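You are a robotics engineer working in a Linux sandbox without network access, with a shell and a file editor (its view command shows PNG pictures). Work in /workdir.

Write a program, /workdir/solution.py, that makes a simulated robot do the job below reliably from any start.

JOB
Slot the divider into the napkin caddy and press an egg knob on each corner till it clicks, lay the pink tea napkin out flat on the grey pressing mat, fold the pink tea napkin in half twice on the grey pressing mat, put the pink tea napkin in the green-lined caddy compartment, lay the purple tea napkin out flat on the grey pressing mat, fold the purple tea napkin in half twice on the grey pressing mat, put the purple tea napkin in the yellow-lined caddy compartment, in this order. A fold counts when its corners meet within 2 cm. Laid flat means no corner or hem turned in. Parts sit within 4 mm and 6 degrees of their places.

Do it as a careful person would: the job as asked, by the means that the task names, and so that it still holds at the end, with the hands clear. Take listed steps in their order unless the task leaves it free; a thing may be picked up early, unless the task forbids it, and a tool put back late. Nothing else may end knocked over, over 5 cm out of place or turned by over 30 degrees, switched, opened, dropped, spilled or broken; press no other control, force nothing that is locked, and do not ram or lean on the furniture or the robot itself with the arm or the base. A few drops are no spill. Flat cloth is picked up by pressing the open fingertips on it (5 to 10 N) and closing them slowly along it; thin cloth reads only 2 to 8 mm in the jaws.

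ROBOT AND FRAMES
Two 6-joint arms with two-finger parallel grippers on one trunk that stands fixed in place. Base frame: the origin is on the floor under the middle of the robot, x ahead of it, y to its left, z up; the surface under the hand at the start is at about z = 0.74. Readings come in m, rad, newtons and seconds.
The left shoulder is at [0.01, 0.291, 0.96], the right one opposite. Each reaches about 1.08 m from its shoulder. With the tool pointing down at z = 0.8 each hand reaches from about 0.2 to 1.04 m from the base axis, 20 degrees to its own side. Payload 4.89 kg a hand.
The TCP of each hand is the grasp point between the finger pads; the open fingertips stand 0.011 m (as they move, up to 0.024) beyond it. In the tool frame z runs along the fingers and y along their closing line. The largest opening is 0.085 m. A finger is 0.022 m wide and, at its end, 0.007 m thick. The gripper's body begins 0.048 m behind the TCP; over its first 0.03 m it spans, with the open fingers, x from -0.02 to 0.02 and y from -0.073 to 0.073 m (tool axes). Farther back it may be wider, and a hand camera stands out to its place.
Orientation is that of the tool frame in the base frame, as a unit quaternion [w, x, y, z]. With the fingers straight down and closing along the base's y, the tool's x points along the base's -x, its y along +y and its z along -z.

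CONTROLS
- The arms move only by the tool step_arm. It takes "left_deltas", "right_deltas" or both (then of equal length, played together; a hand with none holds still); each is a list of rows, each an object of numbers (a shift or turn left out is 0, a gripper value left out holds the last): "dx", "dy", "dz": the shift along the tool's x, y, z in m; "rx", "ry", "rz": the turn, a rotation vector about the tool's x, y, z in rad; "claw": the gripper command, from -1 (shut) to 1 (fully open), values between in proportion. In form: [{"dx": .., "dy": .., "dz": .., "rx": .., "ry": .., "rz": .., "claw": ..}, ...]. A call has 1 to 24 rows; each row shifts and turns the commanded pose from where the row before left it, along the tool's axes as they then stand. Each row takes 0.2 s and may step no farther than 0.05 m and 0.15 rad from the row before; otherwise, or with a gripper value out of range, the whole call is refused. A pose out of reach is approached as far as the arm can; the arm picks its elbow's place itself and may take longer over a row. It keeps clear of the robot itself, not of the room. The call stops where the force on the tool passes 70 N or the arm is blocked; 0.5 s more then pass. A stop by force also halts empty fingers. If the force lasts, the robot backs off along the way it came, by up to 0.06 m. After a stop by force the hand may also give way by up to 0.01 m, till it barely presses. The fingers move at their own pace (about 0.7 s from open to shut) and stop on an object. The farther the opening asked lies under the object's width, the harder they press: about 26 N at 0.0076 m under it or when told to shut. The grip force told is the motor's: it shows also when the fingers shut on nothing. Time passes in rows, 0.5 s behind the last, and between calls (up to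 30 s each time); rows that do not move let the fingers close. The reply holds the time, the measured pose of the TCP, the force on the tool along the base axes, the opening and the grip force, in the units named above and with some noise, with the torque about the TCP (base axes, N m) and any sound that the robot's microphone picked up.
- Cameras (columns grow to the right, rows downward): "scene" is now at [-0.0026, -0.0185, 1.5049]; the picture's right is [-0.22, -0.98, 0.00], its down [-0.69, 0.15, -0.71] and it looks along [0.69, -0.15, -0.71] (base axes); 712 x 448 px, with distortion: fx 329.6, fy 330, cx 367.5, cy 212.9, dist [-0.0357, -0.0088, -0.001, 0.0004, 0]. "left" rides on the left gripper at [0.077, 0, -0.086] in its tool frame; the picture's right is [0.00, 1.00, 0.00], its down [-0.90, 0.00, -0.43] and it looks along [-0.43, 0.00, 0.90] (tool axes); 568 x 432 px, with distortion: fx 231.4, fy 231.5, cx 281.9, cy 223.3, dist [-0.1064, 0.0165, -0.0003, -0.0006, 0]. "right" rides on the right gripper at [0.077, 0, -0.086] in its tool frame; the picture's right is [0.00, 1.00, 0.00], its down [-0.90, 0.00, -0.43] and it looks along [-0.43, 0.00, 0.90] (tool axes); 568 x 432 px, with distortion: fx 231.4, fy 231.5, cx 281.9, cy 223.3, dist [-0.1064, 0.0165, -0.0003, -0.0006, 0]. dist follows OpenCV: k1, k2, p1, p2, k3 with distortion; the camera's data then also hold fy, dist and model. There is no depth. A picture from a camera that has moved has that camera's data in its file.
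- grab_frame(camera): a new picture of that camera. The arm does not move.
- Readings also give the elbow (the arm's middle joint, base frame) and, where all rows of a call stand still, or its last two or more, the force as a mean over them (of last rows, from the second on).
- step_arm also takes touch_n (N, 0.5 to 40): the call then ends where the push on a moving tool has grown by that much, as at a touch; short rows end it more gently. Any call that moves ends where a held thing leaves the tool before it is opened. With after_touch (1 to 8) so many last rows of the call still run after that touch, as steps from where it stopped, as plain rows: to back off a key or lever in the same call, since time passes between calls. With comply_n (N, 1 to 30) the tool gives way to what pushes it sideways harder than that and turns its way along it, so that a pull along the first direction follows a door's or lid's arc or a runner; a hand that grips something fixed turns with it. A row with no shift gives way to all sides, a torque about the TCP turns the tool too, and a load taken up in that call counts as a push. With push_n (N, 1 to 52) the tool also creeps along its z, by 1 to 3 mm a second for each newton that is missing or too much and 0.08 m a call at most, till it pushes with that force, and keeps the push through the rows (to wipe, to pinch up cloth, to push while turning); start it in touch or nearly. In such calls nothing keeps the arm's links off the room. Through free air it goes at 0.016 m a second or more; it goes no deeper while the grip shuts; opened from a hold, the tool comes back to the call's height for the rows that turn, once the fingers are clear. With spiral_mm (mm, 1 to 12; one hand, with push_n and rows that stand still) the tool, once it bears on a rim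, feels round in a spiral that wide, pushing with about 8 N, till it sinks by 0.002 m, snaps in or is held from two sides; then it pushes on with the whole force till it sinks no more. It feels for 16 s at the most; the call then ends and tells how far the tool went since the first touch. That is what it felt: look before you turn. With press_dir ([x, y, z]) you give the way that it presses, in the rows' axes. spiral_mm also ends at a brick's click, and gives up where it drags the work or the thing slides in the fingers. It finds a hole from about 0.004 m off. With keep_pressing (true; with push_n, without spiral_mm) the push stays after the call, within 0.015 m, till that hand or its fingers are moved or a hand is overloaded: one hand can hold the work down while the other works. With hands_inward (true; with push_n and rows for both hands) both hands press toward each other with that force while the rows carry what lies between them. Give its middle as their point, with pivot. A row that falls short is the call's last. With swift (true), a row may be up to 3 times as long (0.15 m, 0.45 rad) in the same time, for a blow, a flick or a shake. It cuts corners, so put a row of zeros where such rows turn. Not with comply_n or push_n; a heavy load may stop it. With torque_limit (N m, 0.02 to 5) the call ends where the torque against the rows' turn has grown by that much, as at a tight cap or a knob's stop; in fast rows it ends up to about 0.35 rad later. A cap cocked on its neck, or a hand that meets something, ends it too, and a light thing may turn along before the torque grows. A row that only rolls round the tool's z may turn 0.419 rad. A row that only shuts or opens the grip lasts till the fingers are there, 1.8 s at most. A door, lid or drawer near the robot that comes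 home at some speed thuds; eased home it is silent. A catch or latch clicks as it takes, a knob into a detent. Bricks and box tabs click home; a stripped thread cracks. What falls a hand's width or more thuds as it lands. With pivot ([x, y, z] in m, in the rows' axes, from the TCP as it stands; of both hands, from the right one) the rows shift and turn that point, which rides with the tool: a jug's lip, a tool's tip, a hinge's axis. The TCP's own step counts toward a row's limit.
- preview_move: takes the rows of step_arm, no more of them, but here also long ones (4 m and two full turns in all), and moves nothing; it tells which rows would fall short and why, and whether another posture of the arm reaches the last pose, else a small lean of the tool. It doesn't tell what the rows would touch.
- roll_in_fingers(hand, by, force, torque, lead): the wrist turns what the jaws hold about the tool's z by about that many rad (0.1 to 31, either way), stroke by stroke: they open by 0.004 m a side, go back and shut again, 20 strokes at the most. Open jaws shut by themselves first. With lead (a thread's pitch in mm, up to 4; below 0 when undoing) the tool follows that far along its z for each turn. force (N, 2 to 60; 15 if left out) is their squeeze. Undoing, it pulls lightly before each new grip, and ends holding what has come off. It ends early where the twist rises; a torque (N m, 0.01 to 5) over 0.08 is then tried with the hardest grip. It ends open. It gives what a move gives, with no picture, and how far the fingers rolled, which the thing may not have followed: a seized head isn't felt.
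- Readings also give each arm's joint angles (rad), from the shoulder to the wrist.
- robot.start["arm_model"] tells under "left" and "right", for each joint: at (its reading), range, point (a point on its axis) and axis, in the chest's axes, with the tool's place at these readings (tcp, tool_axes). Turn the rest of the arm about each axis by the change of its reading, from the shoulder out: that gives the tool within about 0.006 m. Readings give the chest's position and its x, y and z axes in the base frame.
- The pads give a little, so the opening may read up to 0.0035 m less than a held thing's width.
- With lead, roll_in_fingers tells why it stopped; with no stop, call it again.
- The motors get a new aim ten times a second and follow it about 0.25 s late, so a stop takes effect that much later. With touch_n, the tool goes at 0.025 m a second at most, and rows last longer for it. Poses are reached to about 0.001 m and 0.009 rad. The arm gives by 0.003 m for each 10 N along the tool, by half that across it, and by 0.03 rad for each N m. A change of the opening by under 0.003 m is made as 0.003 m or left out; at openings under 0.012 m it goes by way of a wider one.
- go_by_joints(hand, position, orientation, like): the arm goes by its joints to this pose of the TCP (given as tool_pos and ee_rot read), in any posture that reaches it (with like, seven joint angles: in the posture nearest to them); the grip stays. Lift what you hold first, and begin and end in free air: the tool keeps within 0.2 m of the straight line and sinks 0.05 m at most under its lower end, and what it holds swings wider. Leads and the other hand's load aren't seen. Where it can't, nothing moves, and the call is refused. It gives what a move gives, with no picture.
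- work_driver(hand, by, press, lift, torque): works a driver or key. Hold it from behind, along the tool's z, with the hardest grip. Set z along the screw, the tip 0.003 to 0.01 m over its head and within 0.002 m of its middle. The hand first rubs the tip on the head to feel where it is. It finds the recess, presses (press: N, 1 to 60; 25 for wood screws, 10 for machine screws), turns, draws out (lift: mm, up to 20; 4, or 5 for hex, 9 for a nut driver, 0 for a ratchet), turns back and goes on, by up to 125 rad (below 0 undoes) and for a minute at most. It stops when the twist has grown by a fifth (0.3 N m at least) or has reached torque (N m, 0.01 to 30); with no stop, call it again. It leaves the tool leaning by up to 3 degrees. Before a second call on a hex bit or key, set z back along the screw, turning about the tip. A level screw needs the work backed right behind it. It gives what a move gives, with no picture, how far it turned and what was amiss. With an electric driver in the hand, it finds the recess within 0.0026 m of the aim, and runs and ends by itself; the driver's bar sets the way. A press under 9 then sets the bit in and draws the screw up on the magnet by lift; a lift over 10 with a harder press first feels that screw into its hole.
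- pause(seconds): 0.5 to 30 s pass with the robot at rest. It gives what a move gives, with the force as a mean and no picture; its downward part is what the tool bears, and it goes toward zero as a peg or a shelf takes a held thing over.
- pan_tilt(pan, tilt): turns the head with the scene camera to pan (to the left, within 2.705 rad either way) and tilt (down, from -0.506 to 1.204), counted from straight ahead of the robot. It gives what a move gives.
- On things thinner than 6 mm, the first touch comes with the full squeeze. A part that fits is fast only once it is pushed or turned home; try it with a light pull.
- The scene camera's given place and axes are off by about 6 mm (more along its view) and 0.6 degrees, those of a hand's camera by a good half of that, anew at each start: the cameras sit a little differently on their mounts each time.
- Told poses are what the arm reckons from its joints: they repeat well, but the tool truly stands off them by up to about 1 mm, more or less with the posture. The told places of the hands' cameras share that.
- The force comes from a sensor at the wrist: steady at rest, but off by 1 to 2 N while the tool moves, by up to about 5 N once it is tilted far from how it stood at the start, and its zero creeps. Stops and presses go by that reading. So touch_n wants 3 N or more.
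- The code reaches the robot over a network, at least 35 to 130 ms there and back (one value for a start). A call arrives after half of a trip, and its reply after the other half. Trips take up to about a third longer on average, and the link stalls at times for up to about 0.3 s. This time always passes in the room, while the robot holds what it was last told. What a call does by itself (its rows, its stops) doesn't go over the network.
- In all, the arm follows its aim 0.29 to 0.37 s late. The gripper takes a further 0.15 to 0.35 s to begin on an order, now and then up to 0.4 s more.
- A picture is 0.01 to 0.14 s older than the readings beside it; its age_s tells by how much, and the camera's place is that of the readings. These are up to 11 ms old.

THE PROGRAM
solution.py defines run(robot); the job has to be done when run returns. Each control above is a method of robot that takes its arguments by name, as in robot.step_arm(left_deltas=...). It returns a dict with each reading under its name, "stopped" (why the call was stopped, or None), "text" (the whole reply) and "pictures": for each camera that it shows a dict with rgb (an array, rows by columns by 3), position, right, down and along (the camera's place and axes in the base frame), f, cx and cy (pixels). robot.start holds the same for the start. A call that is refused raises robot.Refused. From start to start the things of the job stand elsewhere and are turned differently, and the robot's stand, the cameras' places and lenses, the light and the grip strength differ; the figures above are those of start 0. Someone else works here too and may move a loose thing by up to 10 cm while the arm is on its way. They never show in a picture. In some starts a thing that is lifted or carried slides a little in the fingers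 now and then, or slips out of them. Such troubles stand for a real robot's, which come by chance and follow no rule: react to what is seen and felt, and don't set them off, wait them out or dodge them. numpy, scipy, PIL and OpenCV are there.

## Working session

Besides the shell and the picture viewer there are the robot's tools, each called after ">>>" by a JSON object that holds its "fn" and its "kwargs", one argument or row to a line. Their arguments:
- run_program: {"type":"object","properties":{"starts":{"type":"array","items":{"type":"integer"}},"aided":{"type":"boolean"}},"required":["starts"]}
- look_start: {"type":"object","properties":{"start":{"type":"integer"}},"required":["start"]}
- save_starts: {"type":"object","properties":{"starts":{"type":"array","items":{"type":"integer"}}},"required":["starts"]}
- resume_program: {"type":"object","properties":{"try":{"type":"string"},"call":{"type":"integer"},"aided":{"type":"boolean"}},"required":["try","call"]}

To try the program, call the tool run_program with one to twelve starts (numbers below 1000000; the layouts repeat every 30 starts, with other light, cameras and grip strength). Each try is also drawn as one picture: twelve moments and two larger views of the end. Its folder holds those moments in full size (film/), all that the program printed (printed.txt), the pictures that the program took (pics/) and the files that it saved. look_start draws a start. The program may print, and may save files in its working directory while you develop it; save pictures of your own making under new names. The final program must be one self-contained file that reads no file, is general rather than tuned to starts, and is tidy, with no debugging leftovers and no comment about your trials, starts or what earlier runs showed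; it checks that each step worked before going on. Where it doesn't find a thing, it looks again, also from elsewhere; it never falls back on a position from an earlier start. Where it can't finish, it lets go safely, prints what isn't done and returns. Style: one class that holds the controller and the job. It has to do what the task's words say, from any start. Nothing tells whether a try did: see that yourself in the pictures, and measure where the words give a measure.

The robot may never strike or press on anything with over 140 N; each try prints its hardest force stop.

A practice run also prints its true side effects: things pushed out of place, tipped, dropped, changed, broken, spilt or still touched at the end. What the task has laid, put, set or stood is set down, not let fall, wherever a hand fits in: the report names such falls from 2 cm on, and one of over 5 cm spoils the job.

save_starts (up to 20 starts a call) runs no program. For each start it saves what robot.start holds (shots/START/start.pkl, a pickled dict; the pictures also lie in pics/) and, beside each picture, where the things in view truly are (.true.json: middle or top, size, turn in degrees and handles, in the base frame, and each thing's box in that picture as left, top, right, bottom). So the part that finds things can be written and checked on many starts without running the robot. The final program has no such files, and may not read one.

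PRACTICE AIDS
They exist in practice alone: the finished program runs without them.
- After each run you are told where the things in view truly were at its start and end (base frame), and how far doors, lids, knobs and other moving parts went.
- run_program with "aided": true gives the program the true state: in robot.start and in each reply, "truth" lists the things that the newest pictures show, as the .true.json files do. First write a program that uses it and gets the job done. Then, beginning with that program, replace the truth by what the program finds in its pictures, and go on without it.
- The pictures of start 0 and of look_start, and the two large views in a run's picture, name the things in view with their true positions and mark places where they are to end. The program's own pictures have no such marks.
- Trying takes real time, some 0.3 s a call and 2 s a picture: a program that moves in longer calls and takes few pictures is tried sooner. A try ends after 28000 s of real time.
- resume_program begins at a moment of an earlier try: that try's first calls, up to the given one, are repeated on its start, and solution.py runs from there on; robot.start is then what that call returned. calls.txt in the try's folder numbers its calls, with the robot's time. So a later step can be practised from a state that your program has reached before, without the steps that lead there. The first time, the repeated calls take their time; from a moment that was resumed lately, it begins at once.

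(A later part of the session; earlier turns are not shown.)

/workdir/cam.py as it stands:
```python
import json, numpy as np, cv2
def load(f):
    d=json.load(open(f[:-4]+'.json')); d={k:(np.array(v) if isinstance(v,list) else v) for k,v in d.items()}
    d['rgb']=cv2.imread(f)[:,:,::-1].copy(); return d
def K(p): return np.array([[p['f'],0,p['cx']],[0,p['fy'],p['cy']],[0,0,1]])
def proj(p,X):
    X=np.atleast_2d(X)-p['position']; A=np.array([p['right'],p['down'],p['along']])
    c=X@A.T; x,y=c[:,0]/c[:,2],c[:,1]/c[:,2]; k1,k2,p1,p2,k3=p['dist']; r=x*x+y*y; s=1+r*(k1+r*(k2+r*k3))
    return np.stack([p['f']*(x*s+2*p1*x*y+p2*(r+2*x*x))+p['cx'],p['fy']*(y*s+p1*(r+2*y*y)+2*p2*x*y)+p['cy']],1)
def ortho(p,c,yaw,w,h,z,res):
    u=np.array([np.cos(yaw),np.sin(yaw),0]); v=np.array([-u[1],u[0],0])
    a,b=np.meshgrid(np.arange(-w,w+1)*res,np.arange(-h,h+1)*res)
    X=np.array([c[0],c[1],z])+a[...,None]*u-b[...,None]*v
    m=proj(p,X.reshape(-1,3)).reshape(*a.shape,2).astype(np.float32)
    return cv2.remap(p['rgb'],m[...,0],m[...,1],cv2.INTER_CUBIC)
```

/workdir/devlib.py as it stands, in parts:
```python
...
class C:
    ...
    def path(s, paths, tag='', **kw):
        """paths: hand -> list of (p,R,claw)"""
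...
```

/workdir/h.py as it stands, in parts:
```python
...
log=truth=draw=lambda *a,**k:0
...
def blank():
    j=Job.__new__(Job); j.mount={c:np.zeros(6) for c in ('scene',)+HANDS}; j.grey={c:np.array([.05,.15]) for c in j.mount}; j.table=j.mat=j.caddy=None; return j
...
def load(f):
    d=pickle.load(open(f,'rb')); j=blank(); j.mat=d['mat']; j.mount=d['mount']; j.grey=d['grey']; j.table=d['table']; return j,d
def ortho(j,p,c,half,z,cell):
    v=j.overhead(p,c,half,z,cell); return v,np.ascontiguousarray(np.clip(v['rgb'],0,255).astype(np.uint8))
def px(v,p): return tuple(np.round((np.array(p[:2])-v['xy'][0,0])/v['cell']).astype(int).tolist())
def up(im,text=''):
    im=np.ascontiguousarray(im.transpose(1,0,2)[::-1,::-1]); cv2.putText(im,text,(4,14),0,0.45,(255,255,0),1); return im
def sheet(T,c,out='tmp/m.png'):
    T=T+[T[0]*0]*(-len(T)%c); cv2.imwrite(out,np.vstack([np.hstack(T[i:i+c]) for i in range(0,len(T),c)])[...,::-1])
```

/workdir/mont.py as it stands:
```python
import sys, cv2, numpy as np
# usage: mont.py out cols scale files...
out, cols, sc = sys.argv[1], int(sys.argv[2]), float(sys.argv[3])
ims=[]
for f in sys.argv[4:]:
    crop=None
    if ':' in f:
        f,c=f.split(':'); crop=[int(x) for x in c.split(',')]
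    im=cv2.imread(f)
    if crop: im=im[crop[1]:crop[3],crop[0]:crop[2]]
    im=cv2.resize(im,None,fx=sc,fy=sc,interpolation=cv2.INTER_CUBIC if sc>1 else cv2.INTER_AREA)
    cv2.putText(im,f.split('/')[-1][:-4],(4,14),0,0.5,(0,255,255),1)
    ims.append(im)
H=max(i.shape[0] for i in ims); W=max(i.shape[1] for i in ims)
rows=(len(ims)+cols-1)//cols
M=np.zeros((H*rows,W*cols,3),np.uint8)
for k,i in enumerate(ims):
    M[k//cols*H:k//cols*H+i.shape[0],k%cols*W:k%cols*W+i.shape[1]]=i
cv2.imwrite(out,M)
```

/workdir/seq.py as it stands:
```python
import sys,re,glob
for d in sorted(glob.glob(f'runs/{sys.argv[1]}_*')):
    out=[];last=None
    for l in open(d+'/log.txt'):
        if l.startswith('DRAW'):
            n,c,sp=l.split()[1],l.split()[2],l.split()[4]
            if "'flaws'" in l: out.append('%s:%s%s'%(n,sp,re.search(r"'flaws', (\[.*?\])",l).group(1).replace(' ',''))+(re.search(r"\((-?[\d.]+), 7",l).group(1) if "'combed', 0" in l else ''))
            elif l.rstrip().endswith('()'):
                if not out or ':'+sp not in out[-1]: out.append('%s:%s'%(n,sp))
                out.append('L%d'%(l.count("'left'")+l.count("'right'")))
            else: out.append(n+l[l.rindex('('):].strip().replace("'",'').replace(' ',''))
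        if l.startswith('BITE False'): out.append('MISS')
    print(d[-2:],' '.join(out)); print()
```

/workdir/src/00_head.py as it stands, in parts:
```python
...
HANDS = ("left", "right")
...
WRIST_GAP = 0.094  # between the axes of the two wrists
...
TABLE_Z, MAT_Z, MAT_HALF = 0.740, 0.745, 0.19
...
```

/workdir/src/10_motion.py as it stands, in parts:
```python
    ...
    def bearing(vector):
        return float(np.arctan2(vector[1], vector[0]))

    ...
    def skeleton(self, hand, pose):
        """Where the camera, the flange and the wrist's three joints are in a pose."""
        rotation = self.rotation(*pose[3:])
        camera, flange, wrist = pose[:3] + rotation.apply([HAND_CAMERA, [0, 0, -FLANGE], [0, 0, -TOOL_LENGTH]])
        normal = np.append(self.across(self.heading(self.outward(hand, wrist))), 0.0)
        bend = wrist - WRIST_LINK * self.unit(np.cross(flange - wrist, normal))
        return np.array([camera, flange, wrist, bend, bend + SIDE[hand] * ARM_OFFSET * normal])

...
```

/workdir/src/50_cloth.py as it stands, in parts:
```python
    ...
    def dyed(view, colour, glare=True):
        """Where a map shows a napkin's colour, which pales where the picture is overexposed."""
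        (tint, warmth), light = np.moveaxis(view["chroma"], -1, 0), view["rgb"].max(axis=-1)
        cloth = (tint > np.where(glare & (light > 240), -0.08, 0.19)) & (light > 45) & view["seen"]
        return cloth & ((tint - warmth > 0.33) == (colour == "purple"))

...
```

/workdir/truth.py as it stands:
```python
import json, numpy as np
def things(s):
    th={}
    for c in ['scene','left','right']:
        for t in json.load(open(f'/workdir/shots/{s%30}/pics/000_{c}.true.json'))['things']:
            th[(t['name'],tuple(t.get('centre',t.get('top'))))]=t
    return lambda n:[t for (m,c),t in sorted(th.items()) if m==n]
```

View /workdir/tmp/m.png

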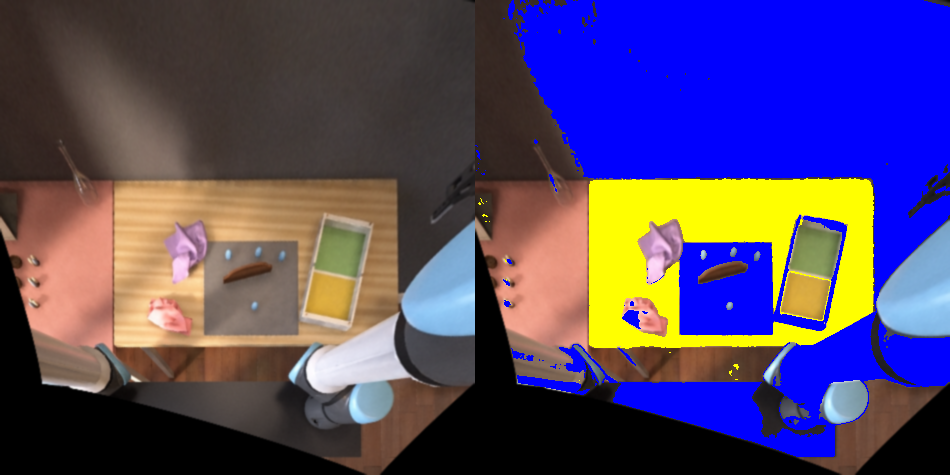

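```bash
cd /workdir && for s in 46 47 51 52; do echo == $s; grep -n -B4 -A2 'force on the tool passed' runs/047_start$s/log.txt | cut -c1-330 | head -16; done; grep -h -i 'hardest' runs/047_*/printed.txt | head -12
```

```text
== 46
195-  . t=385.3/531 n6 l 0.6990 -0.2886 0.8420 f-0.6-0.3-1.3 o36.4 g0 r 0.4578 -0.2803 0.8375 f-0.2-0.1-0.1 o35.9 g0  
196-  . t=386.7/532 n4 l 0.6990 -0.2889 0.7744 f-0.1-0.4-0.8 o36.4 g0 r 0.4578 -0.2810 0.7702 f-0.2+0.1+0.0 o35.9 g0  
197-  . t=388.0/536 n3 l 0.7005 -0.2909 0.7702 f-6.1-1.1+8.4 o37.2 g2 r 0.4575 -0.2811 0.7681 f-1.9-0.2+12.0 o36.4 g1 {'push_n': 10.0} 
198-PRESS (0.036, 0.0, -0.03, 0.0014, 10.0) {'left': ([-0.18, 0.13, -0.12], [-6.1, -1.1, 8.4]), 'right': ([-0.1, 0.07, -0.01], [-1.9, -0.2, 12.0])}
199:  . t=391.2/546 n15 l 0.7032 -0.2753 0.7715 f-1.2-0.4+0.3 o1.6 g38 r 0.4577 -0.2658 0.7702 f-1.1-0.3+0.7 o2.3 g6  ['stops so far: 1, the hardest at 70 N', 'stopped in row 14 (right hand): the force on the tool passed its limit at 70 N (the readings are from after the stop)']
200-STROKED {'left': ([0.13, -0.05, 0.03], [-1.2, -0.4, 0.3], 0.0016), 'right': ([0.05, -0.12, -0.01], [-1.1, -0.3, 0.7], 0.0023)}
201-  . t=392.5/550 n3 l 0.7025 -0.2766 0.7889 f-0.1-0.5-1.9 o1.6 g38 r 0.4584 -0.2662 0.7861 f+0.2-0.2-0.6 o2.3 g5  ['stops so far: 1, the hardest at 70 N']
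== 47
127-  . t=226.7/228 n12 l 0.3777 0.2175 0.8329 f-0.3+0.2-0.6 o40.0 g0  
128-  . t=228.2/230 n4 l 0.3776 0.2175 0.7650 f+0.1-0.7-0.2 o40.0 g0  
129-  . t=229.5/233 n3 l 0.3780 0.2170 0.7631 f-0.8-1.4+10.5 o40.3 g2 {'push_n': 10.0} 
130-PRESS (0.04, 0.0, -0.034, 0.0022, 10.0) {'left': ([-0.19, -0.06, 0.02], [-0.8, -1.4, 10.5])}
131:  . t=233.8/245 n17 l 0.3687 0.2335 0.7657 f+0.5+0.1-0.2 o2.1 g33  ['stops so far: 1, the hardest at 70 N', 'stopped in row 17 (left hand): the force on the tool passed its limit at 70 N (the readings are from after the stop)']
132-STROKED {'left': ([-0.02, 0.05, 0.01], [0.5, 0.1, -0.2], 0.0021)}
133-  . t=235.1/249 n3 l 0.3684 0.2336 0.7830 f-0.1+0.0-1.2 o2.1 g32  ['stops so far: 1, the hardest at 70 N']
--
272-  . t=536.7/962 n7 l 0.6586 -0.1354 0.8388 f+0.2-0.3-1.2 o36.4 g0 r 0.4155 -0.0961 0.8400 f+0.5+0.3-0.5 o36.4 g0  ['stops so far: 1, the hardest at 70 N']
273-  . t=538.2/965 n4 l 0.6586 -0.1353 0.7713 f+0.4-0.6-1.1 o36.4 g0 r 0.4156 -0.0962 0.7722 f+0.5+0.9-0.1 o36.4 g0  ['stops so far: 1, the hardest at 70 N']
274-  . t=539.5/969 n3 l 0.6586 -0.1356 0.7688 f-2.4-0.2+11.9 o37.2 g2 r 0.4152 -0.0955 0.7681 f-2.0-0.7+16.0 o37.2 g1 {'push_n': 10.0} ['stops so far: 1, the hardest at 70 N']
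275-PRESS (0.036, 0.0, -0.03, 0.0014, 10.0) {'left': ([-0.04, 0.12, 0.02], [-2.4, -0.2, 11.9]), 'right': ([-0.26, 0.19, 0.01], [-2.0, -0.7, 16.0])}
276:  . t=543.5/984 n15 l 0.6628 -0.1208 0.7703 f-0.8-0.1+0.9 o3.6 g3 r 0.4185 -0.0799 0.7694 f+1.4+0.0+5.9 o2.1 g33  ['stops so far: 2, the hardest at 70 N', 'stopped in row 15 (right hand): the force on the tool passed its limit at 70 N (the readings are from after the stop)']
277-STROKED {'left': ([0.01, -0.01, 0.01], [-0.8, -0.1, 0.9], 0.0036), 'right': ([-0.03, 0.1, -0.01], [1.4, 0.0, 5.9], 0.0021)}
278-  . t=544.8/989 n3 l 0.6624 -0.1208 0.7876 f-0.2+0.2-1.6 o2.1 g33 r 0.4181 -0.0799 0.7869 f+0.4+0.4-0.6 o2.1 g33  ['stops so far: 2, the hardest at 70 N']
--
== 51
238-  . t=506.8/937 n20 l 0.5204 0.0220 0.8403 f-0.3+1.0+0.3 o36.4 g0 r 0.5020 -0.2239 0.8393 f+0.9-0.9-0.1 o35.6 g0  
239-  . t=508.3/940 n4 l 0.5207 0.0211 0.7722 f+0.9+0.1-0.3 o36.4 g0 r 0.5025 -0.2236 0.7712 f+1.1-0.3+0.3 o35.6 g0  
240-  . t=509.7/943 n3 l 0.5208 0.0215 0.7685 f-1.5+1.8+16.1 o36.8 g2 r 0.5023 -0.2237 0.7682 f-0.4-1.2+13.4 o36.0 g1 {'push_n': 10.0} 
241-PRESS (0.036, 0.0, -0.03, 0.0014, 10.0) {'left': ([0.1, 0.32, 0.0], [-1.5, 1.8, 16.1]), 'right': ([0.05, 0.33, 0.01], [-0.4, -1.2, 13.4])}
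242:  . t=513.8/958 n15 l 0.5375 0.0193 0.7702 f-0.4+0.5+1.6 o2.4 g4 r 0.5192 -0.2248 0.7698 f+1.4-0.2+11.2 o1.6 g43  ['stops so far: 1, the hardest at 70 N', 'stopped in row 15 (right hand): the force on the tool passed its limit at 70 N (the readings are from after the stop)']
243-STROKED {'left': ([-0.07, 0.06, 0.01], [-0.4, 0.5, 1.6], 0.0024), 'right': ([0.0, -0.12, -0.01], [1.4, -0.2, 11.2], 0.0016)}
244-  . t=515.1/963 n3 l 0.5371 0.0193 0.7871 f+0.3+0.0-1.8 o2.4 g4 r 0.5188 -0.2247 0.7867 f+0.9-0.3-0.1 o1.6 g43  ['stops so far: 1, the hardest at 70 N']
--
252-  . t=534.5/983 n20 l 0.5287 0.0277 0.8394 f-0.2+1.3-0.8 o36.4 g0 r 0.5119 -0.2257 0.8395 f+1.2-0.9+0.0 o36.4 g0  ['stops so far: 1, the hardest at 70 N']
253-  . t=536.0/986 n4 l 0.5288 0.0275 0.7717 f-0.1+1.5-0.8 o36.4 g0 r 0.5115 -0.2252 0.7714 f+1.1-0.5+0.5 o36.4 g0  ['stops so far: 1, the hardest at 70 N']
254-  . t=537.4/989 n3 l 0.5291 0.0275 0.7686 f-2.8+3.3+14.8 o36.8 g2 r 0.5121 -0.2251 0.7686 f-1.1-1.8+12.7 o36.8 g2 {'push_n': 10.0} ['stops so far: 1, the hardest at 70 N']
255-PRESS (0.036, 0.0, -0.03, 0.0014, 10.0) {'left': ([-0.12, 0.24, 0.01], [-2.8, 3.3, 14.8]), 'right': ([0.09, 0.41, 0.0], [-1.1, -1.8, 12.7])}
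256:  . t=541.4/1004 n15 l 0.5462 0.0255 0.7701 f+0.0+0.9-0.3 o2.0 g43 r 0.5278 -0.2267 0.7704 f-1.4-1.1+0.1 o1.6 g42  ['stops so far: 2, the hardest at 70 N', 'stopped in row 15 (right hand): the force on the tool passed its limit at 70 N (the readings are from after the stop)']
257-STROKED {'left': ([-0.17, -0.02, 0.02], [0.0, 0.9, -0.3], 0.002), 'right': ([0.14, -0.09, -0.02], [-1.4, -1.1, 0.1], 0.0016)}
258-  . t=542.8/1009 n3 l 0.5465 0.0257 0.7877 f+0.2+0.3-1.6 o2.0 g42 r 0.5286 -0.2267 0.7868 f+0.9-0.5-0.2 o1.6 g43  ['stops so far: 2, the hardest at 70 N']
== 52
477-  . t=983.6/1709 n8 l 0.6568 -0.0543 0.8222 f+1.7+0.8+0.9 o2.0 g33 r 0.5967 -0.1364 0.8626 f+0.2+0.4-0.2 o2.3 g5  ['left hand out of reach, approached as far as the arm can: row 1 (row 1: the arm would meet the other arm; short by 0.014']
478-  . t=986.4/1725 n10 l 0.7906 -0.0558 0.7713 f+10.9-1.2-21.1 o2.0 g33 r 0.7936 -0.1523 0.8013 f-20.6+3.3+44.7 o2.0 g4  
479-  . t=988.5/1732 n1 l 0.7912 -0.0554 0.7705 f+22.3-4.4-14.7 o15.2 g2 r 0.7940 -0.1522 0.8004 f-20.4+3.2+43.7 o15.2 g0  
480-  . t=989.8/1736 n2 l 0.7882 -0.0541 0.8022 f+19.6-4.0-32.4 o13.5 g0 r 0.7930 -0.1527 0.8332 f-18.7+4.6+31.5 o15.2 g0  
481:  . t=991.0/1737 n20 l 0.7830 -0.0477 0.8271 f+2.0+0.0-3.9 o13.5 g0  ['stops so far: 1, the hardest at 76 N', 'stopped in row 3 (right hand): the force on the tool passed its limit at 76 N (the readings are from after the stop) (ha']
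482-  . t=992.7/1739 n13 r 0.7929 -0.1517 0.8803 f-0.3-0.2-0.9 o84.8 g0  ['right hand out of reach, approached as far as the arm can: row 1 (row 1: the arm would meet the other arm; short by 0.01', 'stops so far: 1, the hardest at 76 N']
483-  . t=997.8/1747 n19 l 0.4655 0.5723 1.0430 f+0.9+0.5+0.0 o13.5 g0  ['stops so far: 1, the hardest at 76 N']
```

```bash
cd /workdir && ls runs/047_start60/d*.png | wc -l; python3 mont.py tmp/m.png 5 0.7 $(ls runs/047_start60/d*.png | head -25)
```

```text
31
```

View /workdir/tmp/m.png

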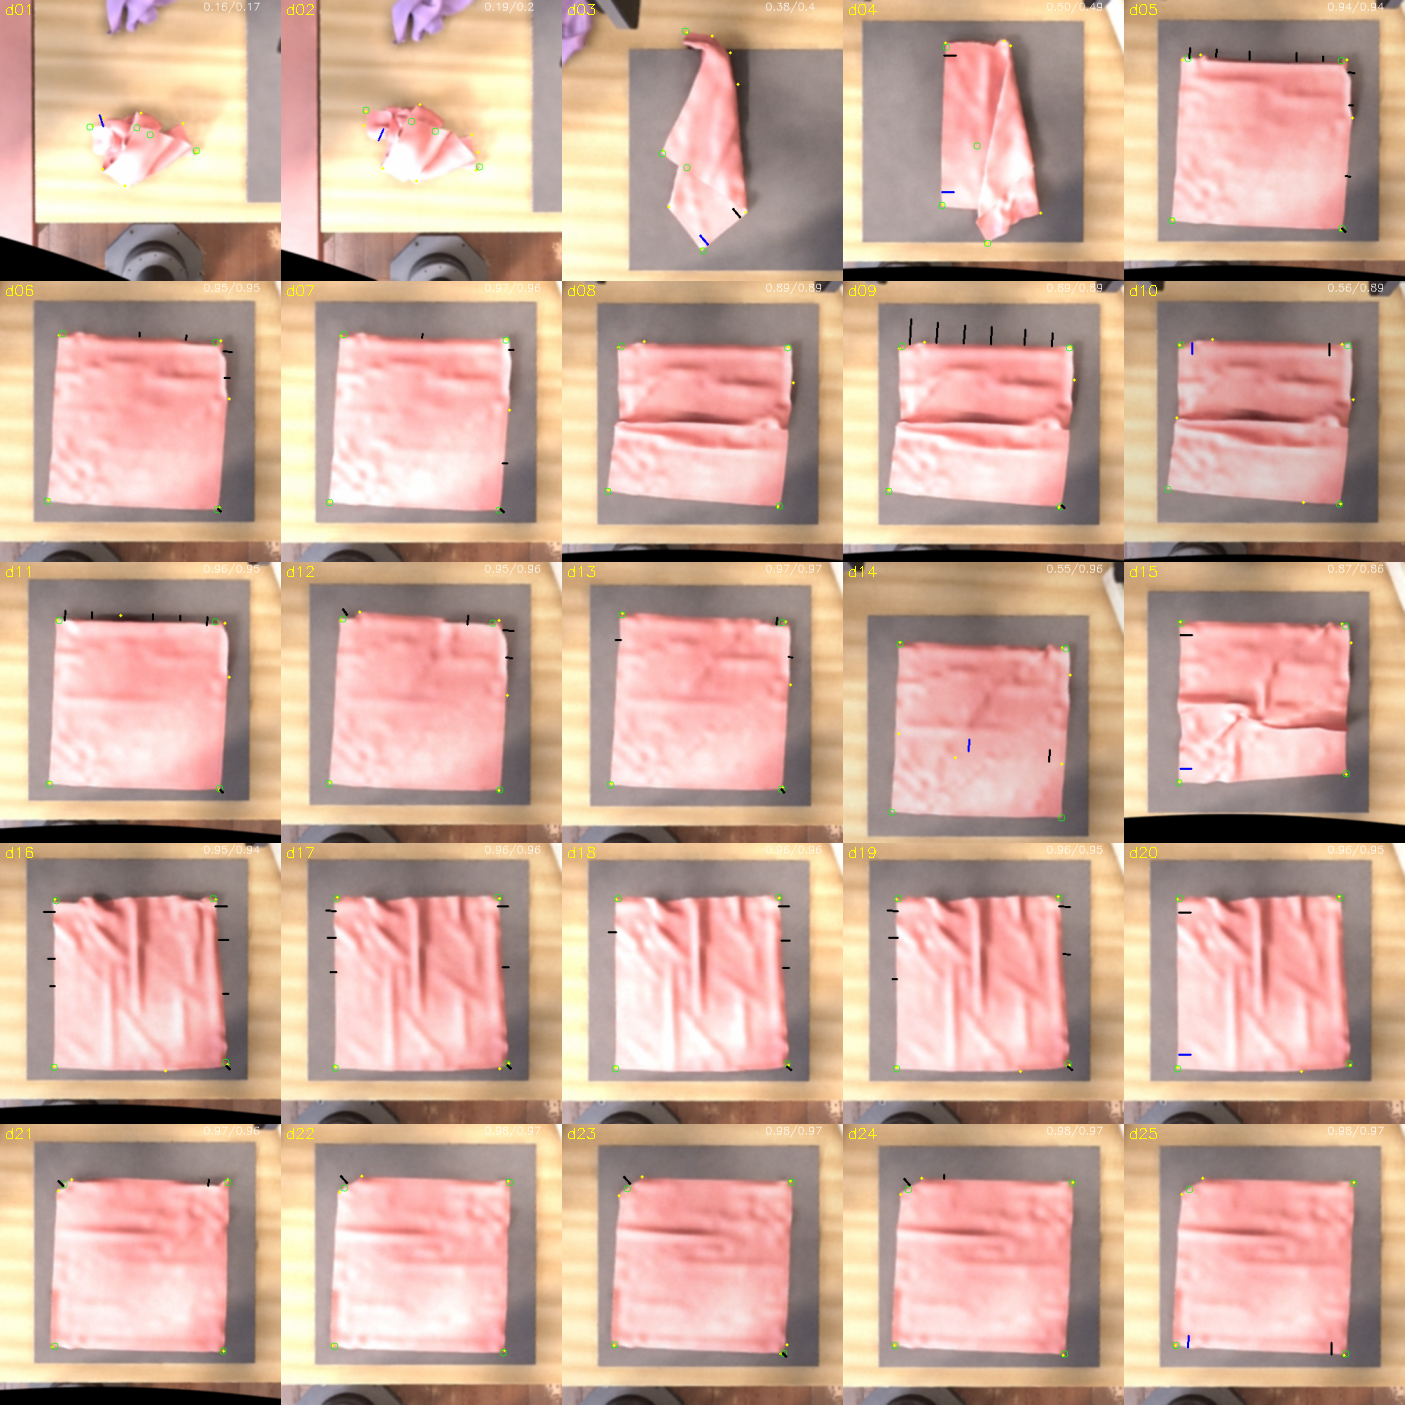

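```bash
cd /workdir && cat > t31.py <<'E'
from h import *
T=[]
for f in ('runs/047_start60/d10.pkl','runs/047_start60/d14.pkl','runs/047_start60/d01.pkl'):
    j,d=load(f); c=np.array(d['nap']['centre'][:2]); v,im=ortho(j,d['pic'],c,.22,MAT_Z,.001)
    t=v['chroma'][...,0]; w=v['chroma'][...,1]
    g=lambda a,lo,hi:cv2.applyColorMap(np.clip((a-lo)/(hi-lo)*255,0,255).astype(np.uint8),cv2.COLORMAP_JET)[...,::-1]
    m=im.copy(); m[j.dyed(v,'pink')]=(0,0,255)
    T+=[up(m),up(g(t,-.3,.5)),up(g(w,-.2,.7))]
    print(j.grey[d['pic']['name']])
    for dx in (-.21,-.17,-.12,-.08,-.04,0,.04,.1,.17):
        k=px(v,c+[dx,0]); print(dx,v['chroma'][k[1],k[0]],v['rgb'][k[1],k[0]])
sheet(T,3)
E
python3 t31.py; sed -n 462,480p runs/047_start52/log.txt | cut -c1-420
```

```text
[0.0697 0.0969]
-0.21 [0.0057 0.5488] [96.1543 65.8347 48.5087]
-0.17 [ 0.0203 -0.0139] [131.4572 120.232  120.6637]
-0.12 [0.0402 0.0389] [221.7461 195.6548 193.0856]
-0.08 [0.0103 0.0127] [223.9433 203.3314 200.2871]
-0.04 [0.4451 0.4473] [206.0345 119.6854 117.8793]
0 [0.3824 0.3608] [136.489   85.1413  84.8903]
0.04 [0.3371 0.3437] [221.7244 143.7665 141.287 ]
0.1 [0.4331 0.4275] [208.7348 123.2874 121.9155]
0.17 [0.0129 0.0152] [103.9918  93.978   92.5442]
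[0.0697 0.0969]
-0.21 [-0.1405  0.3305] [214.9297 179.1721 138.7827]
-0.17 [ 0.0326 -0.0083] [135.0899 122.4308 123.2992]
-0.12 [0.0235 0.0303] [235.337  210.3622 206.7444]
-0.08 [0.1078 0.0927] [237.4273 196.9404 195.7248]
-0.04 [0.1917 0.177 ] [239.4641 182.2917 181.1297]
0 [0.3232 0.298 ] [235.5331 157.5468 157.3785]
0.04 [0.4138 0.4387] [220.4706 130.8531 127.3898]
0.1 [0.4294 0.4319] [227.2114 134.2923 132.2581]
0.17 [0.0278 0.0301] [105.0254  93.4477  92.0207]
[0.0737 0.0847]
-0.21 [ 0.0174 -0.1445] [170.9702 168.2574 181.7452]
-0.17 [ 0.1172 -0.0859] [56.3499 50.89   56.4213]
-0.12 [-0.2082  0.0532] [254.9625 254.5154 221.5885]
-0.08 [-0.2756  0.1353] [254.8049 252.4759 203.684 ]
-0.04 [-0.0215 -0.058 ] [254.8999 244.8734 248.0555]
0 [0.1995 0.2132] [254.5894 190.3556 187.9611]
0.04 [0.3359 0.341 ] [252.7549 165.0949 163.731 ]
0.1 [-0.1373  0.3724] [249.991  204.6178 156.791 ]
0.17 [-0.1175  0.2652] [254.9998 218.236  178.5199]
  . t=955.5/1645 n20 l 0.4641 0.5603 1.0812 f+0.5+0.3-0.2 o14.9 g0  
  . t=959.3/1647 n15 r 0.7136 -0.0888 1.0686 f+0.0-0.3+0.1 o85.1 g0  
  . t=963.5/1651 n15 r 0.4607 -0.5587 1.0823 f+0.3+1.2+0.2 o85.1 g0  
DRAW 40 purple spread 0.29 (0.3, 0.79, [[0.893, -0.004, 0.741], [0.842, -0.06, 0.778], [0.611, -0.127, 0.761], [0.659, -0.044, 0.756]]) {'left': [0.66, -0.03, -2.06, 0.0], 'right': [0.62, -0.12, 1.08, 0.0]} ()
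  . t=970.1/1656 n23 l 0.6755 -0.0376 0.8400 f+3.1+11.0+0.3 o36.0 g0 r 0.6277 -0.1285 0.8392 f-2.1-11.0-0.1 o36.3 g0  
  . t=971.7/1659 n4 l 0.6761 -0.0374 0.7722 f+3.7+10.2+0.4 o36.0 g0 r 0.6277 -0.1280 0.7717 f-2.2-10.0+0.7 o36.3 g0  
  . t=973.1/1663 n3 l 0.6761 -0.0381 0.7686 f+3.0+12.4+14.1 o36.3 g1 r 0.6278 -0.1287 0.7682 f-6.1-13.5+14.7 o37.3 g2 {'push_n': 10.0} 
PRESS (0.036, 0.0, -0.03, 0.0014, 10.0) {'left': ([-0.91, 0.65, -0.16], [3.0, 12.4, 14.1]), 'right': ([0.8, -0.03, -0.1], [-6.1, -13.5, 14.7])}
  . t=977.0/1682 n15 l 0.6909 -0.0458 0.7704 f-1.0+14.7+9.8 o2.6 g3 r 0.6416 -0.1352 0.7699 f-6.3-8.5+10.2 o3.3 g7 {'push_n': 10.0} 
STROKED {'left': ([-1.05, 0.28, -0.27], [-1.0, 14.7, 9.8], 0.0026), 'right': ([0.85, -0.09, -0.14], [-6.3, -8.5, 10.2], 0.0033)}
  . t=979.1/1690 n3 l 0.6910 -0.0459 0.7834 f+4.6+9.7-1.3 o2.0 g33 r 0.6419 -0.1362 0.7828 f-3.4-9.1+0.2 o2.3 g5  
BITE True (0.036, 0.0, -0.03, 0.0014, 10.0) {'left': 0.002, 'right': 0.0023}
  . t=980.4/1696 n24 l 0.6884 -0.0506 0.8211 f+5.0+14.1+6.0 o2.0 g33 r 0.6315 -0.1368 0.8489 f-3.6-12.8-6.8 o2.3 g5  ['left hand out of reach, approached as far as the arm can: row 2 (row 2: the arm would meet the other arm; short by 0.036']
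  . t=981.4/1700 n1 l 0.6894 -0.0474 0.8102 f+11.2+14.7-10.1 o2.0 g33 r 0.6403 -0.1362 0.8283 f-12.1-15.5+10.8 o2.0 g5  ['left hand out of reach, approached as far as the arm can: row 1 (row 1: the arm would meet the other arm; short by 0.01 ', 'right hand out of reach, approached as far as the arm can: row 1 (row 1: the arm would meet the other arm; short by 0.01']
  . t=982.5/1705 n23 l 0.6865 -0.0505 0.8252 f+5.2+15.1+6.9 o2.0 g32 r 0.6290 -0.1363 0.8606 f-4.0-13.5-6.6 o2.3 g5  ['left hand out of reach, approached as far as the arm can: row 1 (row 1: the arm would meet the other arm; short by 0.039']
  . t=983.6/1709 n8 l 0.6568 -0.0543 0.8222 f+1.7+0.8+0.9 o2.0 g33 r 0.5967 -0.1364 0.8626 f+0.2+0.4-0.2 o2.3 g5  ['left hand out of reach, approached as far as the arm can: row 1 (row 1: the arm would meet the other arm; short by 0.014']
  . t=986.4/1725 n10 l 0.7906 -0.0558 0.7713 f+10.9-1.2-21.1 o2.0 g33 r 0.7936 -0.1523 0.8013 f-20.6+3.3+44.7 o2.0 g4  
  . t=988.5/1732 n1 l 0.7912 -0.0554 0.7705 f+22.3-4.4-14.7 o15.2 g2 r 0.7940 -0.1522 0.8004 f-20.4+3.2+43.7 o15.2 g0  
  . t=989.8/1736 n2 l 0.7882 -0.0541 0.8022 f+19.6-4.0-32.4 o13.5 g0 r 0.7930 -0.1527 0.8332 f-18.7+4.6+31.5 o15.2 g0  
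```

View /workdir/tmp/m.png

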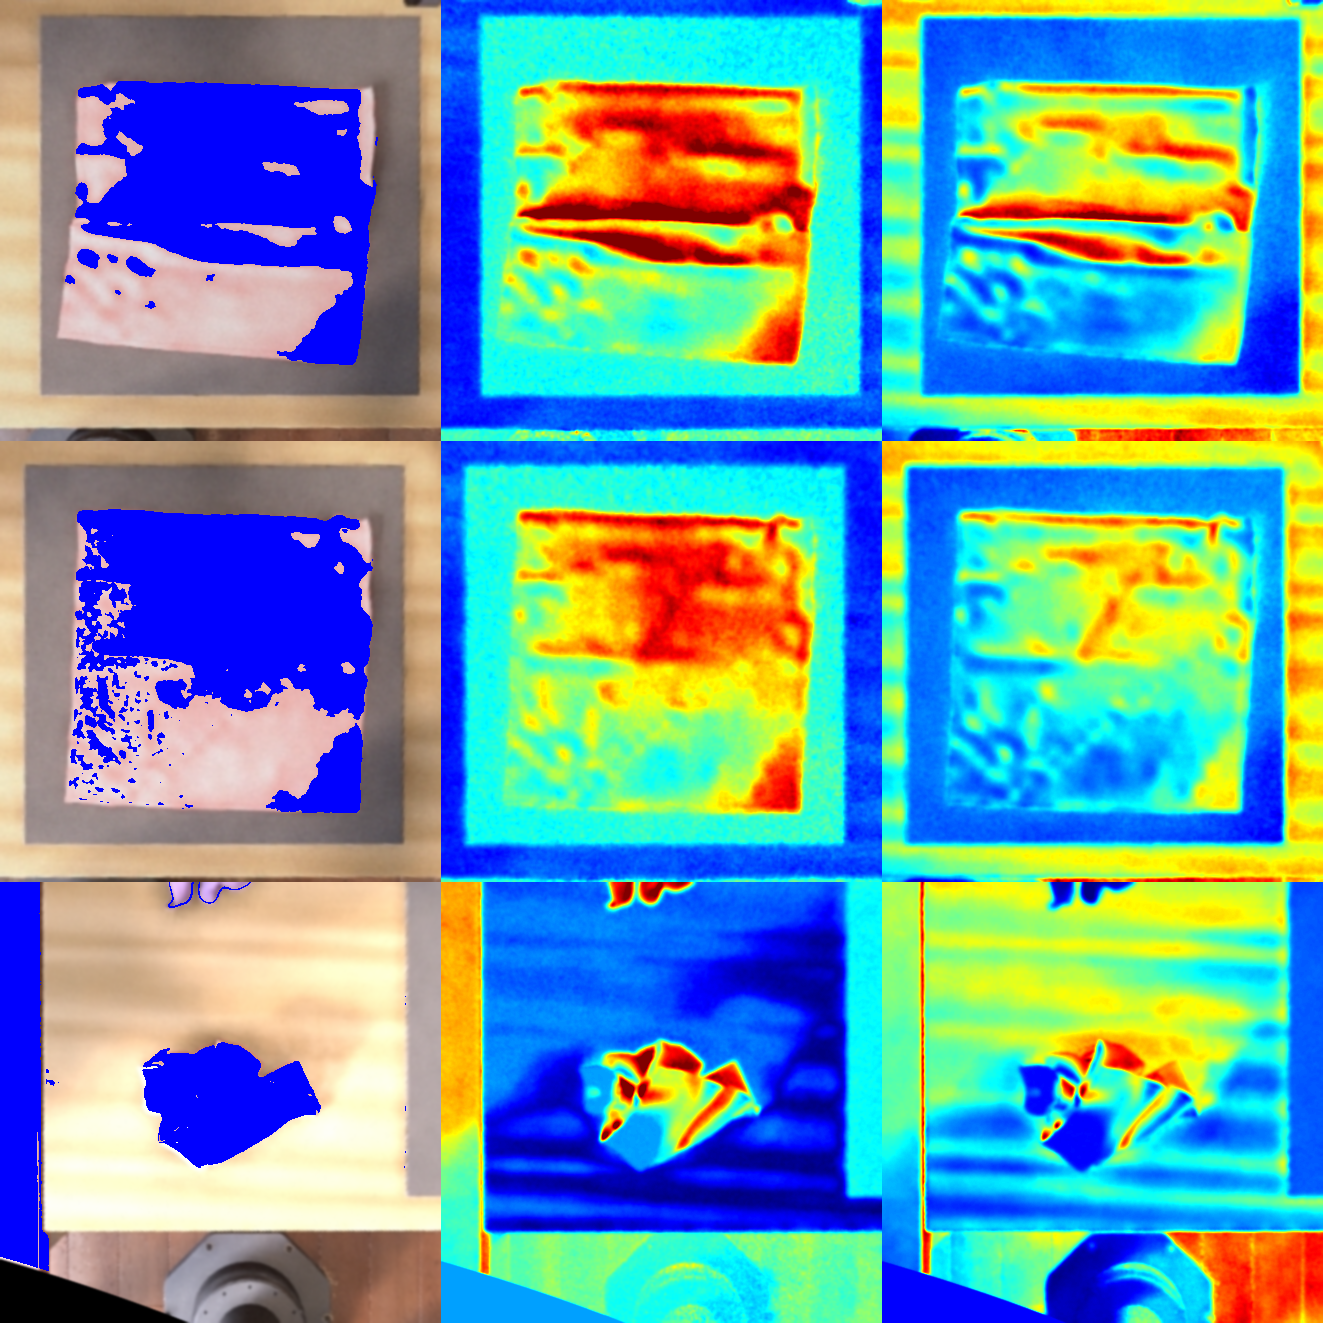

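```bash
cd /workdir && cat > t32.py <<'E'
from h import *
import re,ast
j=blank(); R=[]
for d in sorted(glob.glob('runs/04[3-7]_*')):
    if not os.path.exists(d+'/log.txt'): continue
    L=open(d+'/log.txt').read().split('\n'); g=None
    for i,l in enumerate(L):
        if l.startswith('DRAW') and "'left': [" in l and "'right': [" in l:
            g=ast.literal_eval(re.search(r"\{'left.*\]\}",l).group(0))
            for m in L[i+1:i+4]:
                a=re.search(r' l (\S+) (\S+) (\S+) f([+-][\d.]+)([+-][\d.]+)([+-][\d.]+) \S+ \S+ r (\S+) (\S+) (\S+) f([+-][\d.]+)([+-][\d.]+)([+-][\d.]+)',m)
                if a and float(a.group(3))<.87:
                    v=np.array(a.groups(),float); P={'left':np.array([*v[:3],*g['left'][2:4],0]),'right':np.array([*v[6:9],*g['right'][2:4],0])}
                    S=[j.skeleton(h,P[h]) for h in HANDS]
                    A,B=(np.vstack([s[:1],*np.linspace(s[1:-1],s[2:],6)]) for s in S)
                    R.append((np.linalg.norm(A[:,None]-B,axis=2).min(),np.linalg.norm(v[:2]-v[6:8]),np.degrees(j.bearing(v[:2]-v[6:8])),g['left'][2:4],g['right'][2:4],v[3:6],v[9:],d[5:],any('other arm' in x for x in L[i:i+14]))); break
for r in sorted(R,key=lambda r:r[0])[:45]: print('%.3f %.3f %4.0f'%r[:3],*r[3:])
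print(len(R))
E
python3 t32.py; grep -c 'other arm' runs/04[5-7]_*/log.txt | grep -v ':0'
```

```text
0.096 0.096  101 [-1.32, 0.0] [1.82, 0.0] [-1.7 25.4  0.7] [  1.3 -26.3   0.2] 043_start5 False
0.097 0.097  107 [-1.22, 0.0] [1.92, 0.0] [-4.4 22.6 -0.1] [  3.5 -22.8   0.8] 043_start13 False
0.099 0.099  106 [-1.24, 0.0] [1.9, 0.0] [-2.3 14.3 -0.1] [  1.7 -14.9  -0.6] 045_start27 False
0.103 0.103   62 [-2.06, 0.0] [1.08, 0.0] [ 3.1 11.   0.3] [ -2.1 -11.   -0.1] 047_start52 True
0.103 0.119  115 [-1.06, 0.0] [2.08, 0.0] [-1.   0.3  0.5] [-0.3 -1.1  0.2] 045_start0 False
0.103 0.105 -175 [0.09, 0.45] [0.09, -0.1] [0.8 1.1 0.3] [-0.3  0.   0.2] 047_start52 False
0.104 0.104   85 [-1.6, 0.0] [1.54, 0.0] [ 0.7  6.6 -1. ] [ 0.2 -6.8  0.3] 046_start42 True
0.104 0.113   -3 [-0.07, -0.27] [-0.07, 0.27] [ 0.5 -0.2  0.2] [ 0.1 -0.5  0.5] 045_start7 False
0.105 0.126  134 [-0.85, 0.0] [2.29, 0.0] [1.3 0.1 0.4] [ 1.7  0.5 -0.6] 046_start40 False
0.105 0.117  143 [-0.65, 0.0] [2.49, 0.0] [-0.1  0.5 -0.4] [ 0.3 -0.6  0.3] 045_start2 False
0.106 0.205  177 [-0.06, 0.0] [-0.06, 0.0] [ 0.1 -0.6  0. ] [-0.2  0.2 -0.1] 043_start13 True
0.106 0.202 -176 [0.06, 0.0] [0.06, 0.0] [ 0.9  0.4 -0.3] [ 0.1 -0.1  0.5] 045_start13 True
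0.106 0.107   60 [-2.1, 0.0] [1.04, 0.0] [0.2 0.3 0.4] [-0.3 -0.5 -0.2] 047_start58 False
0.106 0.109   51 [-2.25, 0.0] [0.89, 0.0] [-0.4  0.2 -0.3] [ 0.1 -1.  -0.3] 047_start43 False
0.106 0.131   37 [-2.4, 0.0] [0.74, 0.0] [0.  0.8 0.5] [-1.6 -0.8  0.9] 043_start2 False
0.107 0.107   54 [-2.21, 0.0] [0.93, 0.0] [0.8 0.  0.2] [-0.2  0.3  0. ] 047_start52 False
0.107 0.107  113 [-1.15, 0.0] [1.99, 0.0] [0.1 0.7 0.1] [ 0.3  0.  -0.1] 046_start38 False
0.107 0.107   54 [-2.17, 0.0] [0.97, 0.0] [-0.7 -0.1  0.5] [-0.7 -0.1  0. ] 045_start0 False
0.108 0.204 -174 [0.07, 0.0] [0.07, 0.0] [-0.5  0.1 -0.5] [-0.5 -0.2  0.1] 045_start13 True
0.108 0.112  123 [-0.94, 0.0] [2.2, 0.0] [0.1 2.  1.2] [-0.3  0.3  0.9] 046_start41 False
0.110 0.110   66 [-2.05, 0.0] [1.09, 0.0] [-0.6 -0.1 -0.2] [0.  0.  0.2] 045_start27 False
0.110 0.110   91 [-1.57, 0.0] [1.57, 0.0] [-0.2 -0.6 -0.8] [-0.8 -0.2  0.9] 043_start2 False
0.110 0.080  129 [-0.88, 0.15] [2.27, 0.15] [-0.3  0.2 -0.7] [ 0.1 -0.8 -0.3] 047_start60 False
0.111 0.207 -176 [0.06, 0.0] [0.06, 0.0] [-0.2  0.   0.4] [-0.2  0.   0.1] 045_start13 False
0.112 0.112  117 [-1.12, 0.0] [2.02, 0.0] [0.1 0.7 0.4] [-0.2  0.4  0.1] 045_start17 False
0.112 0.204 -177 [0.05, 0.0] [0.05, 0.0] [0.5 0.8 1. ] [0.7 0.4 0.6] 046_start40 False
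0.112 0.116  146 [-0.66, 0.0] [2.48, 0.0] [ 0.7  0.1 -0.1] [0.9 0.3 0.8] 046_start32 False
0.112 0.118   60 [-2.1, 0.0] [1.04, 0.0] [-0.2  0.3  0.4] [-0.8 -0.5  0.6] 043_start2 False
0.113 0.115  109 [-1.23, 0.0] [1.92, 0.0] [-0.1  0.3  0.3] [-0.3 -0.1  0.3] 047_start58 False
0.113 0.212 -177 [0.03, 0.0] [0.03, 0.0] [-0.4 -0.5  0.9] [ 0.  -0.2  0. ] 046_start38 False
0.115 0.123    1 [0.01, -0.27] [0.01, 0.27] [0.7 0.1 1.3] [ 0.5 -0.8  0.2] 045_start2 False
0.115 0.119   45 [-2.29, 0.0] [0.85, 0.0] [-0.2  0.5  0.5] [ 0.5 -0.5 -0.2] 046_start34 False
0.115 0.243 -177 [0.04, 0.0] [0.04, 0.15] [0.7 0.4 1.3] [ 0.1  0.  -0.6] 047_start45 False
0.116 0.211 -179 [0.06, 0.0] [0.06, 0.0] [ 0.3 -0.2  0. ] [0.  0.3 0.3] 046_start38 False
0.117 0.116   55 [-2.16, 0.0] [0.98, 0.0] [-1.   0.2  0.5] [-0.7 -0.2  0.2] 043_start0 False
0.117 0.212 -175 [0.06, 0.0] [0.06, 0.0] [-0.3  0.8 -0.4] [-0.2 -0.3  0. ] 045_start13 False
0.118 0.123   60 [-2.1, 0.0] [1.04, 0.0] [-0.7 -0.8  0. ] [-1.  -0.6  0.6] 043_start2 False
0.119 0.119   67 [-1.96, 0.0] [1.18, 0.0] [-0.7  0.7  0.3] [-0.2  0.  -0.2] 045_start20 False
0.120 0.166   37 [-2.49, 0.0] [0.65, 0.0] [-0.1  0.6  0.2] [-0.4 -0.3  0.4] 047_start44 False
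0.121 0.214 -177 [0.06, 0.0] [0.06, 0.0] [ 0.  -0.4 -0.6] [-0.2  0.1  0.2] 043_start13 False
0.121 0.079   69 [-1.95, 0.15] [1.19, 0.15] [1.1 3.9 0.1] [-0.3 -1.9 -0.3] 047_start52 False
0.121 0.079  119 [-1.01, 0.15] [2.14, 0.15] [0.  0.7 1. ] [-0.4 -0.6  1. ] 046_start39 False
0.121 0.121  118 [-1.05, 0.0] [2.09, 0.0] [ 0.  -0.3  0.1] [-0.2  0.4  0.3] 045_start17 False
0.122 0.080  139 [-0.7, 0.15] [2.44, 0.15] [0.6 0.  0. ] [-0.4 -0.3 -0.3] 047_start52 False
0.122 0.135   48 [-2.31, 0.0] [0.83, 0.0] [ 0.   0.6 -0.1] [0.9 1.1 0.2] 046_start32 False
444
runs/045_start0/log.txt:2
runs/045_start13/log.txt:8
runs/045_start20/log.txt:5
runs/046_start38/log.txt:1
runs/046_start40/log.txt:1
runs/046_start42/log.txt:4
runs/047_start52/log.txt:5
```

```bash
cd /workdir
python3 seq.py 047 | cut -c1-600
```

```text
43 1:0.19 L1 2:0.33 L2 3:0.65 L2 4:0.87 L2 5:0.87 L2 6:0.89 L2 7:0.99[12]-0.0005 8:1.00[] 11(fold1,True) 16(half,) 19(fold2,True) 21(stow,True) 22:0.28 L1 23:0.28 L2 24:0.57 L2 25:0.72 L2 26:0.78 L2 27:0.98[14,13,11]0.0 28:0.95[23,19,13,8] 29:0.97[16,11,10,8] 30:0.97[19,14,9,8] L2 32:0.97[13,10,8]0.0 33:0.96[25,15,9,8] 34:0.95[24,14,13,10,8] 35:0.96[22,14,12,10] L2 37:0.97[12,9,9,8]0.0 38:0.95[21,19,14,12,10,10,9] 39:0.96[15,10,9,8,8]

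44 1:0.19 L1 2:0.44 L2 3:0.75 L2 4:0.97[15,12,10,8]0.0 5:1.00[7] 8(fold1,True) 13(half,) 16(fold2,True) 18(stow,True) 19:0.30 L1 20:0.38 L2 21:0.73 L2 22:0.79 L2 23:0.93[19,19,17,15,14,11,11,11,8]0.0 24:0.95[14,13,11,11,11,10] 25:0.96[13,13,11,9,8] 26:0.95[13,13,10,10,9] L2 28:0.96[13,12,11,10,10,10,8]0.0 29:0.98[11,9] 30:0.99[9] 33(fold1,True) 38(half,) 41(fold2,True) 43(stow,True)

45 1:0.27 L1 2:0.30 L2 3:0.63 L2 4:0.98[10]-0.0005 5:0.98[10,9] 8(fold1,True) 13(half,) MISS 14(fold2,False) 15:0.51 L2 16:1.01[]-0.0011 MISS 17(fold1,False) 18:0.93[32,27,24,20,19,19]-0.0011 19:0.92[34,29,25,22,21,21] 20:0.91[34,30,28,24,22,21] 21:0.96[16,13,10,9] L2 23:0.98[11]-0.0011 24:0.98[] 27(fold1,True) 32(half,) 35(fold2,True) 37(stow,True) 38:0.25 L1 39:0.28 L2 40:0.29 L2 41:0.82 L2 42:0.99[10,9]-0.0005 43:1.00[] MISS 44(fold1,False) 45:0.92[36,29,22,21,18,16,9]-0.0005 46:0.92[34,25,23,20,18,17] 47:0.92[32,27,25,24,22,20,19,8] 48:0.92[35,27,22,21,19,18,8] L2 50:0.94[25,21,19,17,10]-0

46 1:0.20 L1 2:0.36 L2 MISS 3:0.36 L2 4:0.56 L2 5:0.97[12,8]-0.0011 6:0.92[60,50,45] L2 MISS 8:0.97[11,9] 9:0.94[61,10,8] L2 11:0.97[9,9]-0.0011 12:0.99[] 15(fold1,True) 20(half,) MISS 21(fold2,False) 22:0.48 L2 23:0.50 L2 24:0.53 L2 25:0.54 L2 26:0.53 L1 27:0.33 L2 28:0.58 L2 29:0.59 L2 30:0.98[11,8]-0.0011 31:0.96[33] 32:0.99[] 35(fold1,True) 40(half,) MISS 41(fold2,False) 42:0.45 L2 43:0.49 L2 44:0.56 L2 45:0.55 L2 46:0.56 L2 47:0.55 L1 48:0.46 L2 49:0.58 L2 50:0.91[28,24,23,22,20,20,13]-0.0005 51:0.97[16,13] 52:0.98[12,10] 53:0.89[13,12,11] L2

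47 1:0.25 L1 MISS 2:0.25 L1 3:0.34 L2 4:0.53 L2 5:0.78 L2 6:0.78 L2 7:0.77 L2 8:0.77 L1 9:0.48 L2 10:0.91 L2 MISS 11:0.93 L2 MISS 12:0.92 L2 MISS 13:0.92 L2 14:1.00[]0.0 17(fold1,True) 24(half,) 27(fold2,True) 29(stow,True) 30:0.26 L1 31:0.44 L2 32:0.60 L2 33:0.99[11,9]0.0 34:1.00[] 37(fold1,True) 42(half,) 45(fold2,True) 47(stow,True)

48 

49 1:0.16 L1 2:0.35 L2 3:0.49 L2 4:0.99[8]-0.0011 5:1.00[] MISS 6(fold1,False) 7:0.93[29,23,23,21,20,20]-0.0005 8:0.93[32,26,24,21,20,18] 9:0.92[32,27,24,23,20] 10:0.93[30,26,24,22,20,19] L2 12:0.95[26,21,19,16,15,11,11,9]-0.0005 13:0.96[14,11,10] 14:0.97[14,12,8,8] 15:0.97[14,10,9,8] L2 17:1.00[8]-0.0005 18:1.00[7] 21(fold1,True) 28(half,) 31(fold2,True) 33(stow,True) 34:0.24 L1 35:0.36 L2 36:0.74 L2 37:0.98[9]0.0 38:0.99[] 41(fold1,True) 46(half,) MISS 47(fold2,False)

50 

51 1:0.18 L1 2:0.34 L2 3:0.45 L2 4:0.57 L2 5:0.59 L2 6:0.61 L2 7:0.61 L1 8:0.38 L2 9:0.76 L2 MISS 10:0.74 L2 MISS 11:0.72 L2 12:0.78 L2 13:1.00[11,8,7]-0.0005 14:1.02[] 17(fold1,True) 22(half,) 25(fold2,True) 27(stow,True) 28:0.30 L1 29:0.35 L2 30:0.69 L2 31:0.97[13,10,8]-0.0011 32:0.99[7] MISS 33(fold1,False) 34:0.92[27,25,24,22,21,21]0.0 35:0.95[20,18,14,14,13,13] 36:0.95[19,16,14,14,12,12] 37:0.96[17,14,12,11,11,10] L2 39:0.96[15,12,12,9,8,8]0.0 40:0.98[9,8] 43(fold1,False)

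52 1:0.17 L1 2:0.39 L2 3:0.52 L2 4:0.70 L2 5:1.01[]0.0 8(fold1,True) 15(half,) MISS 16(fold2,False) 17:0.47 L2 18:0.56 L2 19:0.55 L2 20:1.00[18]-0.0011 L2 22:1.00[12,12]-0.0011 23:1.00[12] 24:1.00[11] 25:0.99[8] 28(fold1,True) 33(half,) 36(fold2,True) 38(stow,True) 39:0.25 L1 40:0.29 L2 41:0.18 L2 42:0.30 L2 43:0.58 L2 44:0.97[19,10,9]-0.0005 45:0.98[12,10,9] 46:0.98[14,11] 47:0.99[9,8] 50(fold1,True) 55(half,) MISS 56(fold2,False)

58 1:0.17 L1 2:0.31 L2 3:0.66 L2 4:0.77 L2 5:0.98[16,9]-0.0005 6:0.99[] 9(fold1,True) 14(half,) 17(fold2,True) 19(stow,True) 20:0.28 L1 21:0.29 L2 22:0.48 L2 23:0.60 L2 24:0.73 L2 25:1.00[7,7]0.0 26:1.00[7] 29(fold1,True) 34(half,) 37(fold2,True) 39(stow,True)

60 1:0.16 L1 MISS 2:0.19 L1 3:0.38 L2 4:0.50 L2 5:0.94[19,15,15,13,12,9,9,8,7]-0.0011 6:0.95[15,9,8,7,7] 7:0.97[8,8,7,7] MISS 8(fold1,False) 9:0.89[42,35,31,29,26,22,8]-0.0005 10:0.56 L2 11:0.96[17,14,11,10,9,7]-0.0005 12:0.95[18,15,12,11] 13:0.97[12,9,8,8] 14:0.55 L2 MISS 15:0.87 L2 16:0.95[21,18,17,13,9,9,8]-0.0005 17:0.96[19,17,14,11,11,9] 18:0.96[19,14,14,11,10] 19:0.96[20,18,15,13,10,9] L2 21:0.97[12,12]-0.0005 22:0.98[16] 23:0.98[16,8] 24:0.98[15,7] L2 26:0.99[16,13]-0.0005 27:0.99[8] 30(fold1,True) 35(half,) 38(fold2,True) 40(stow,True)
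```

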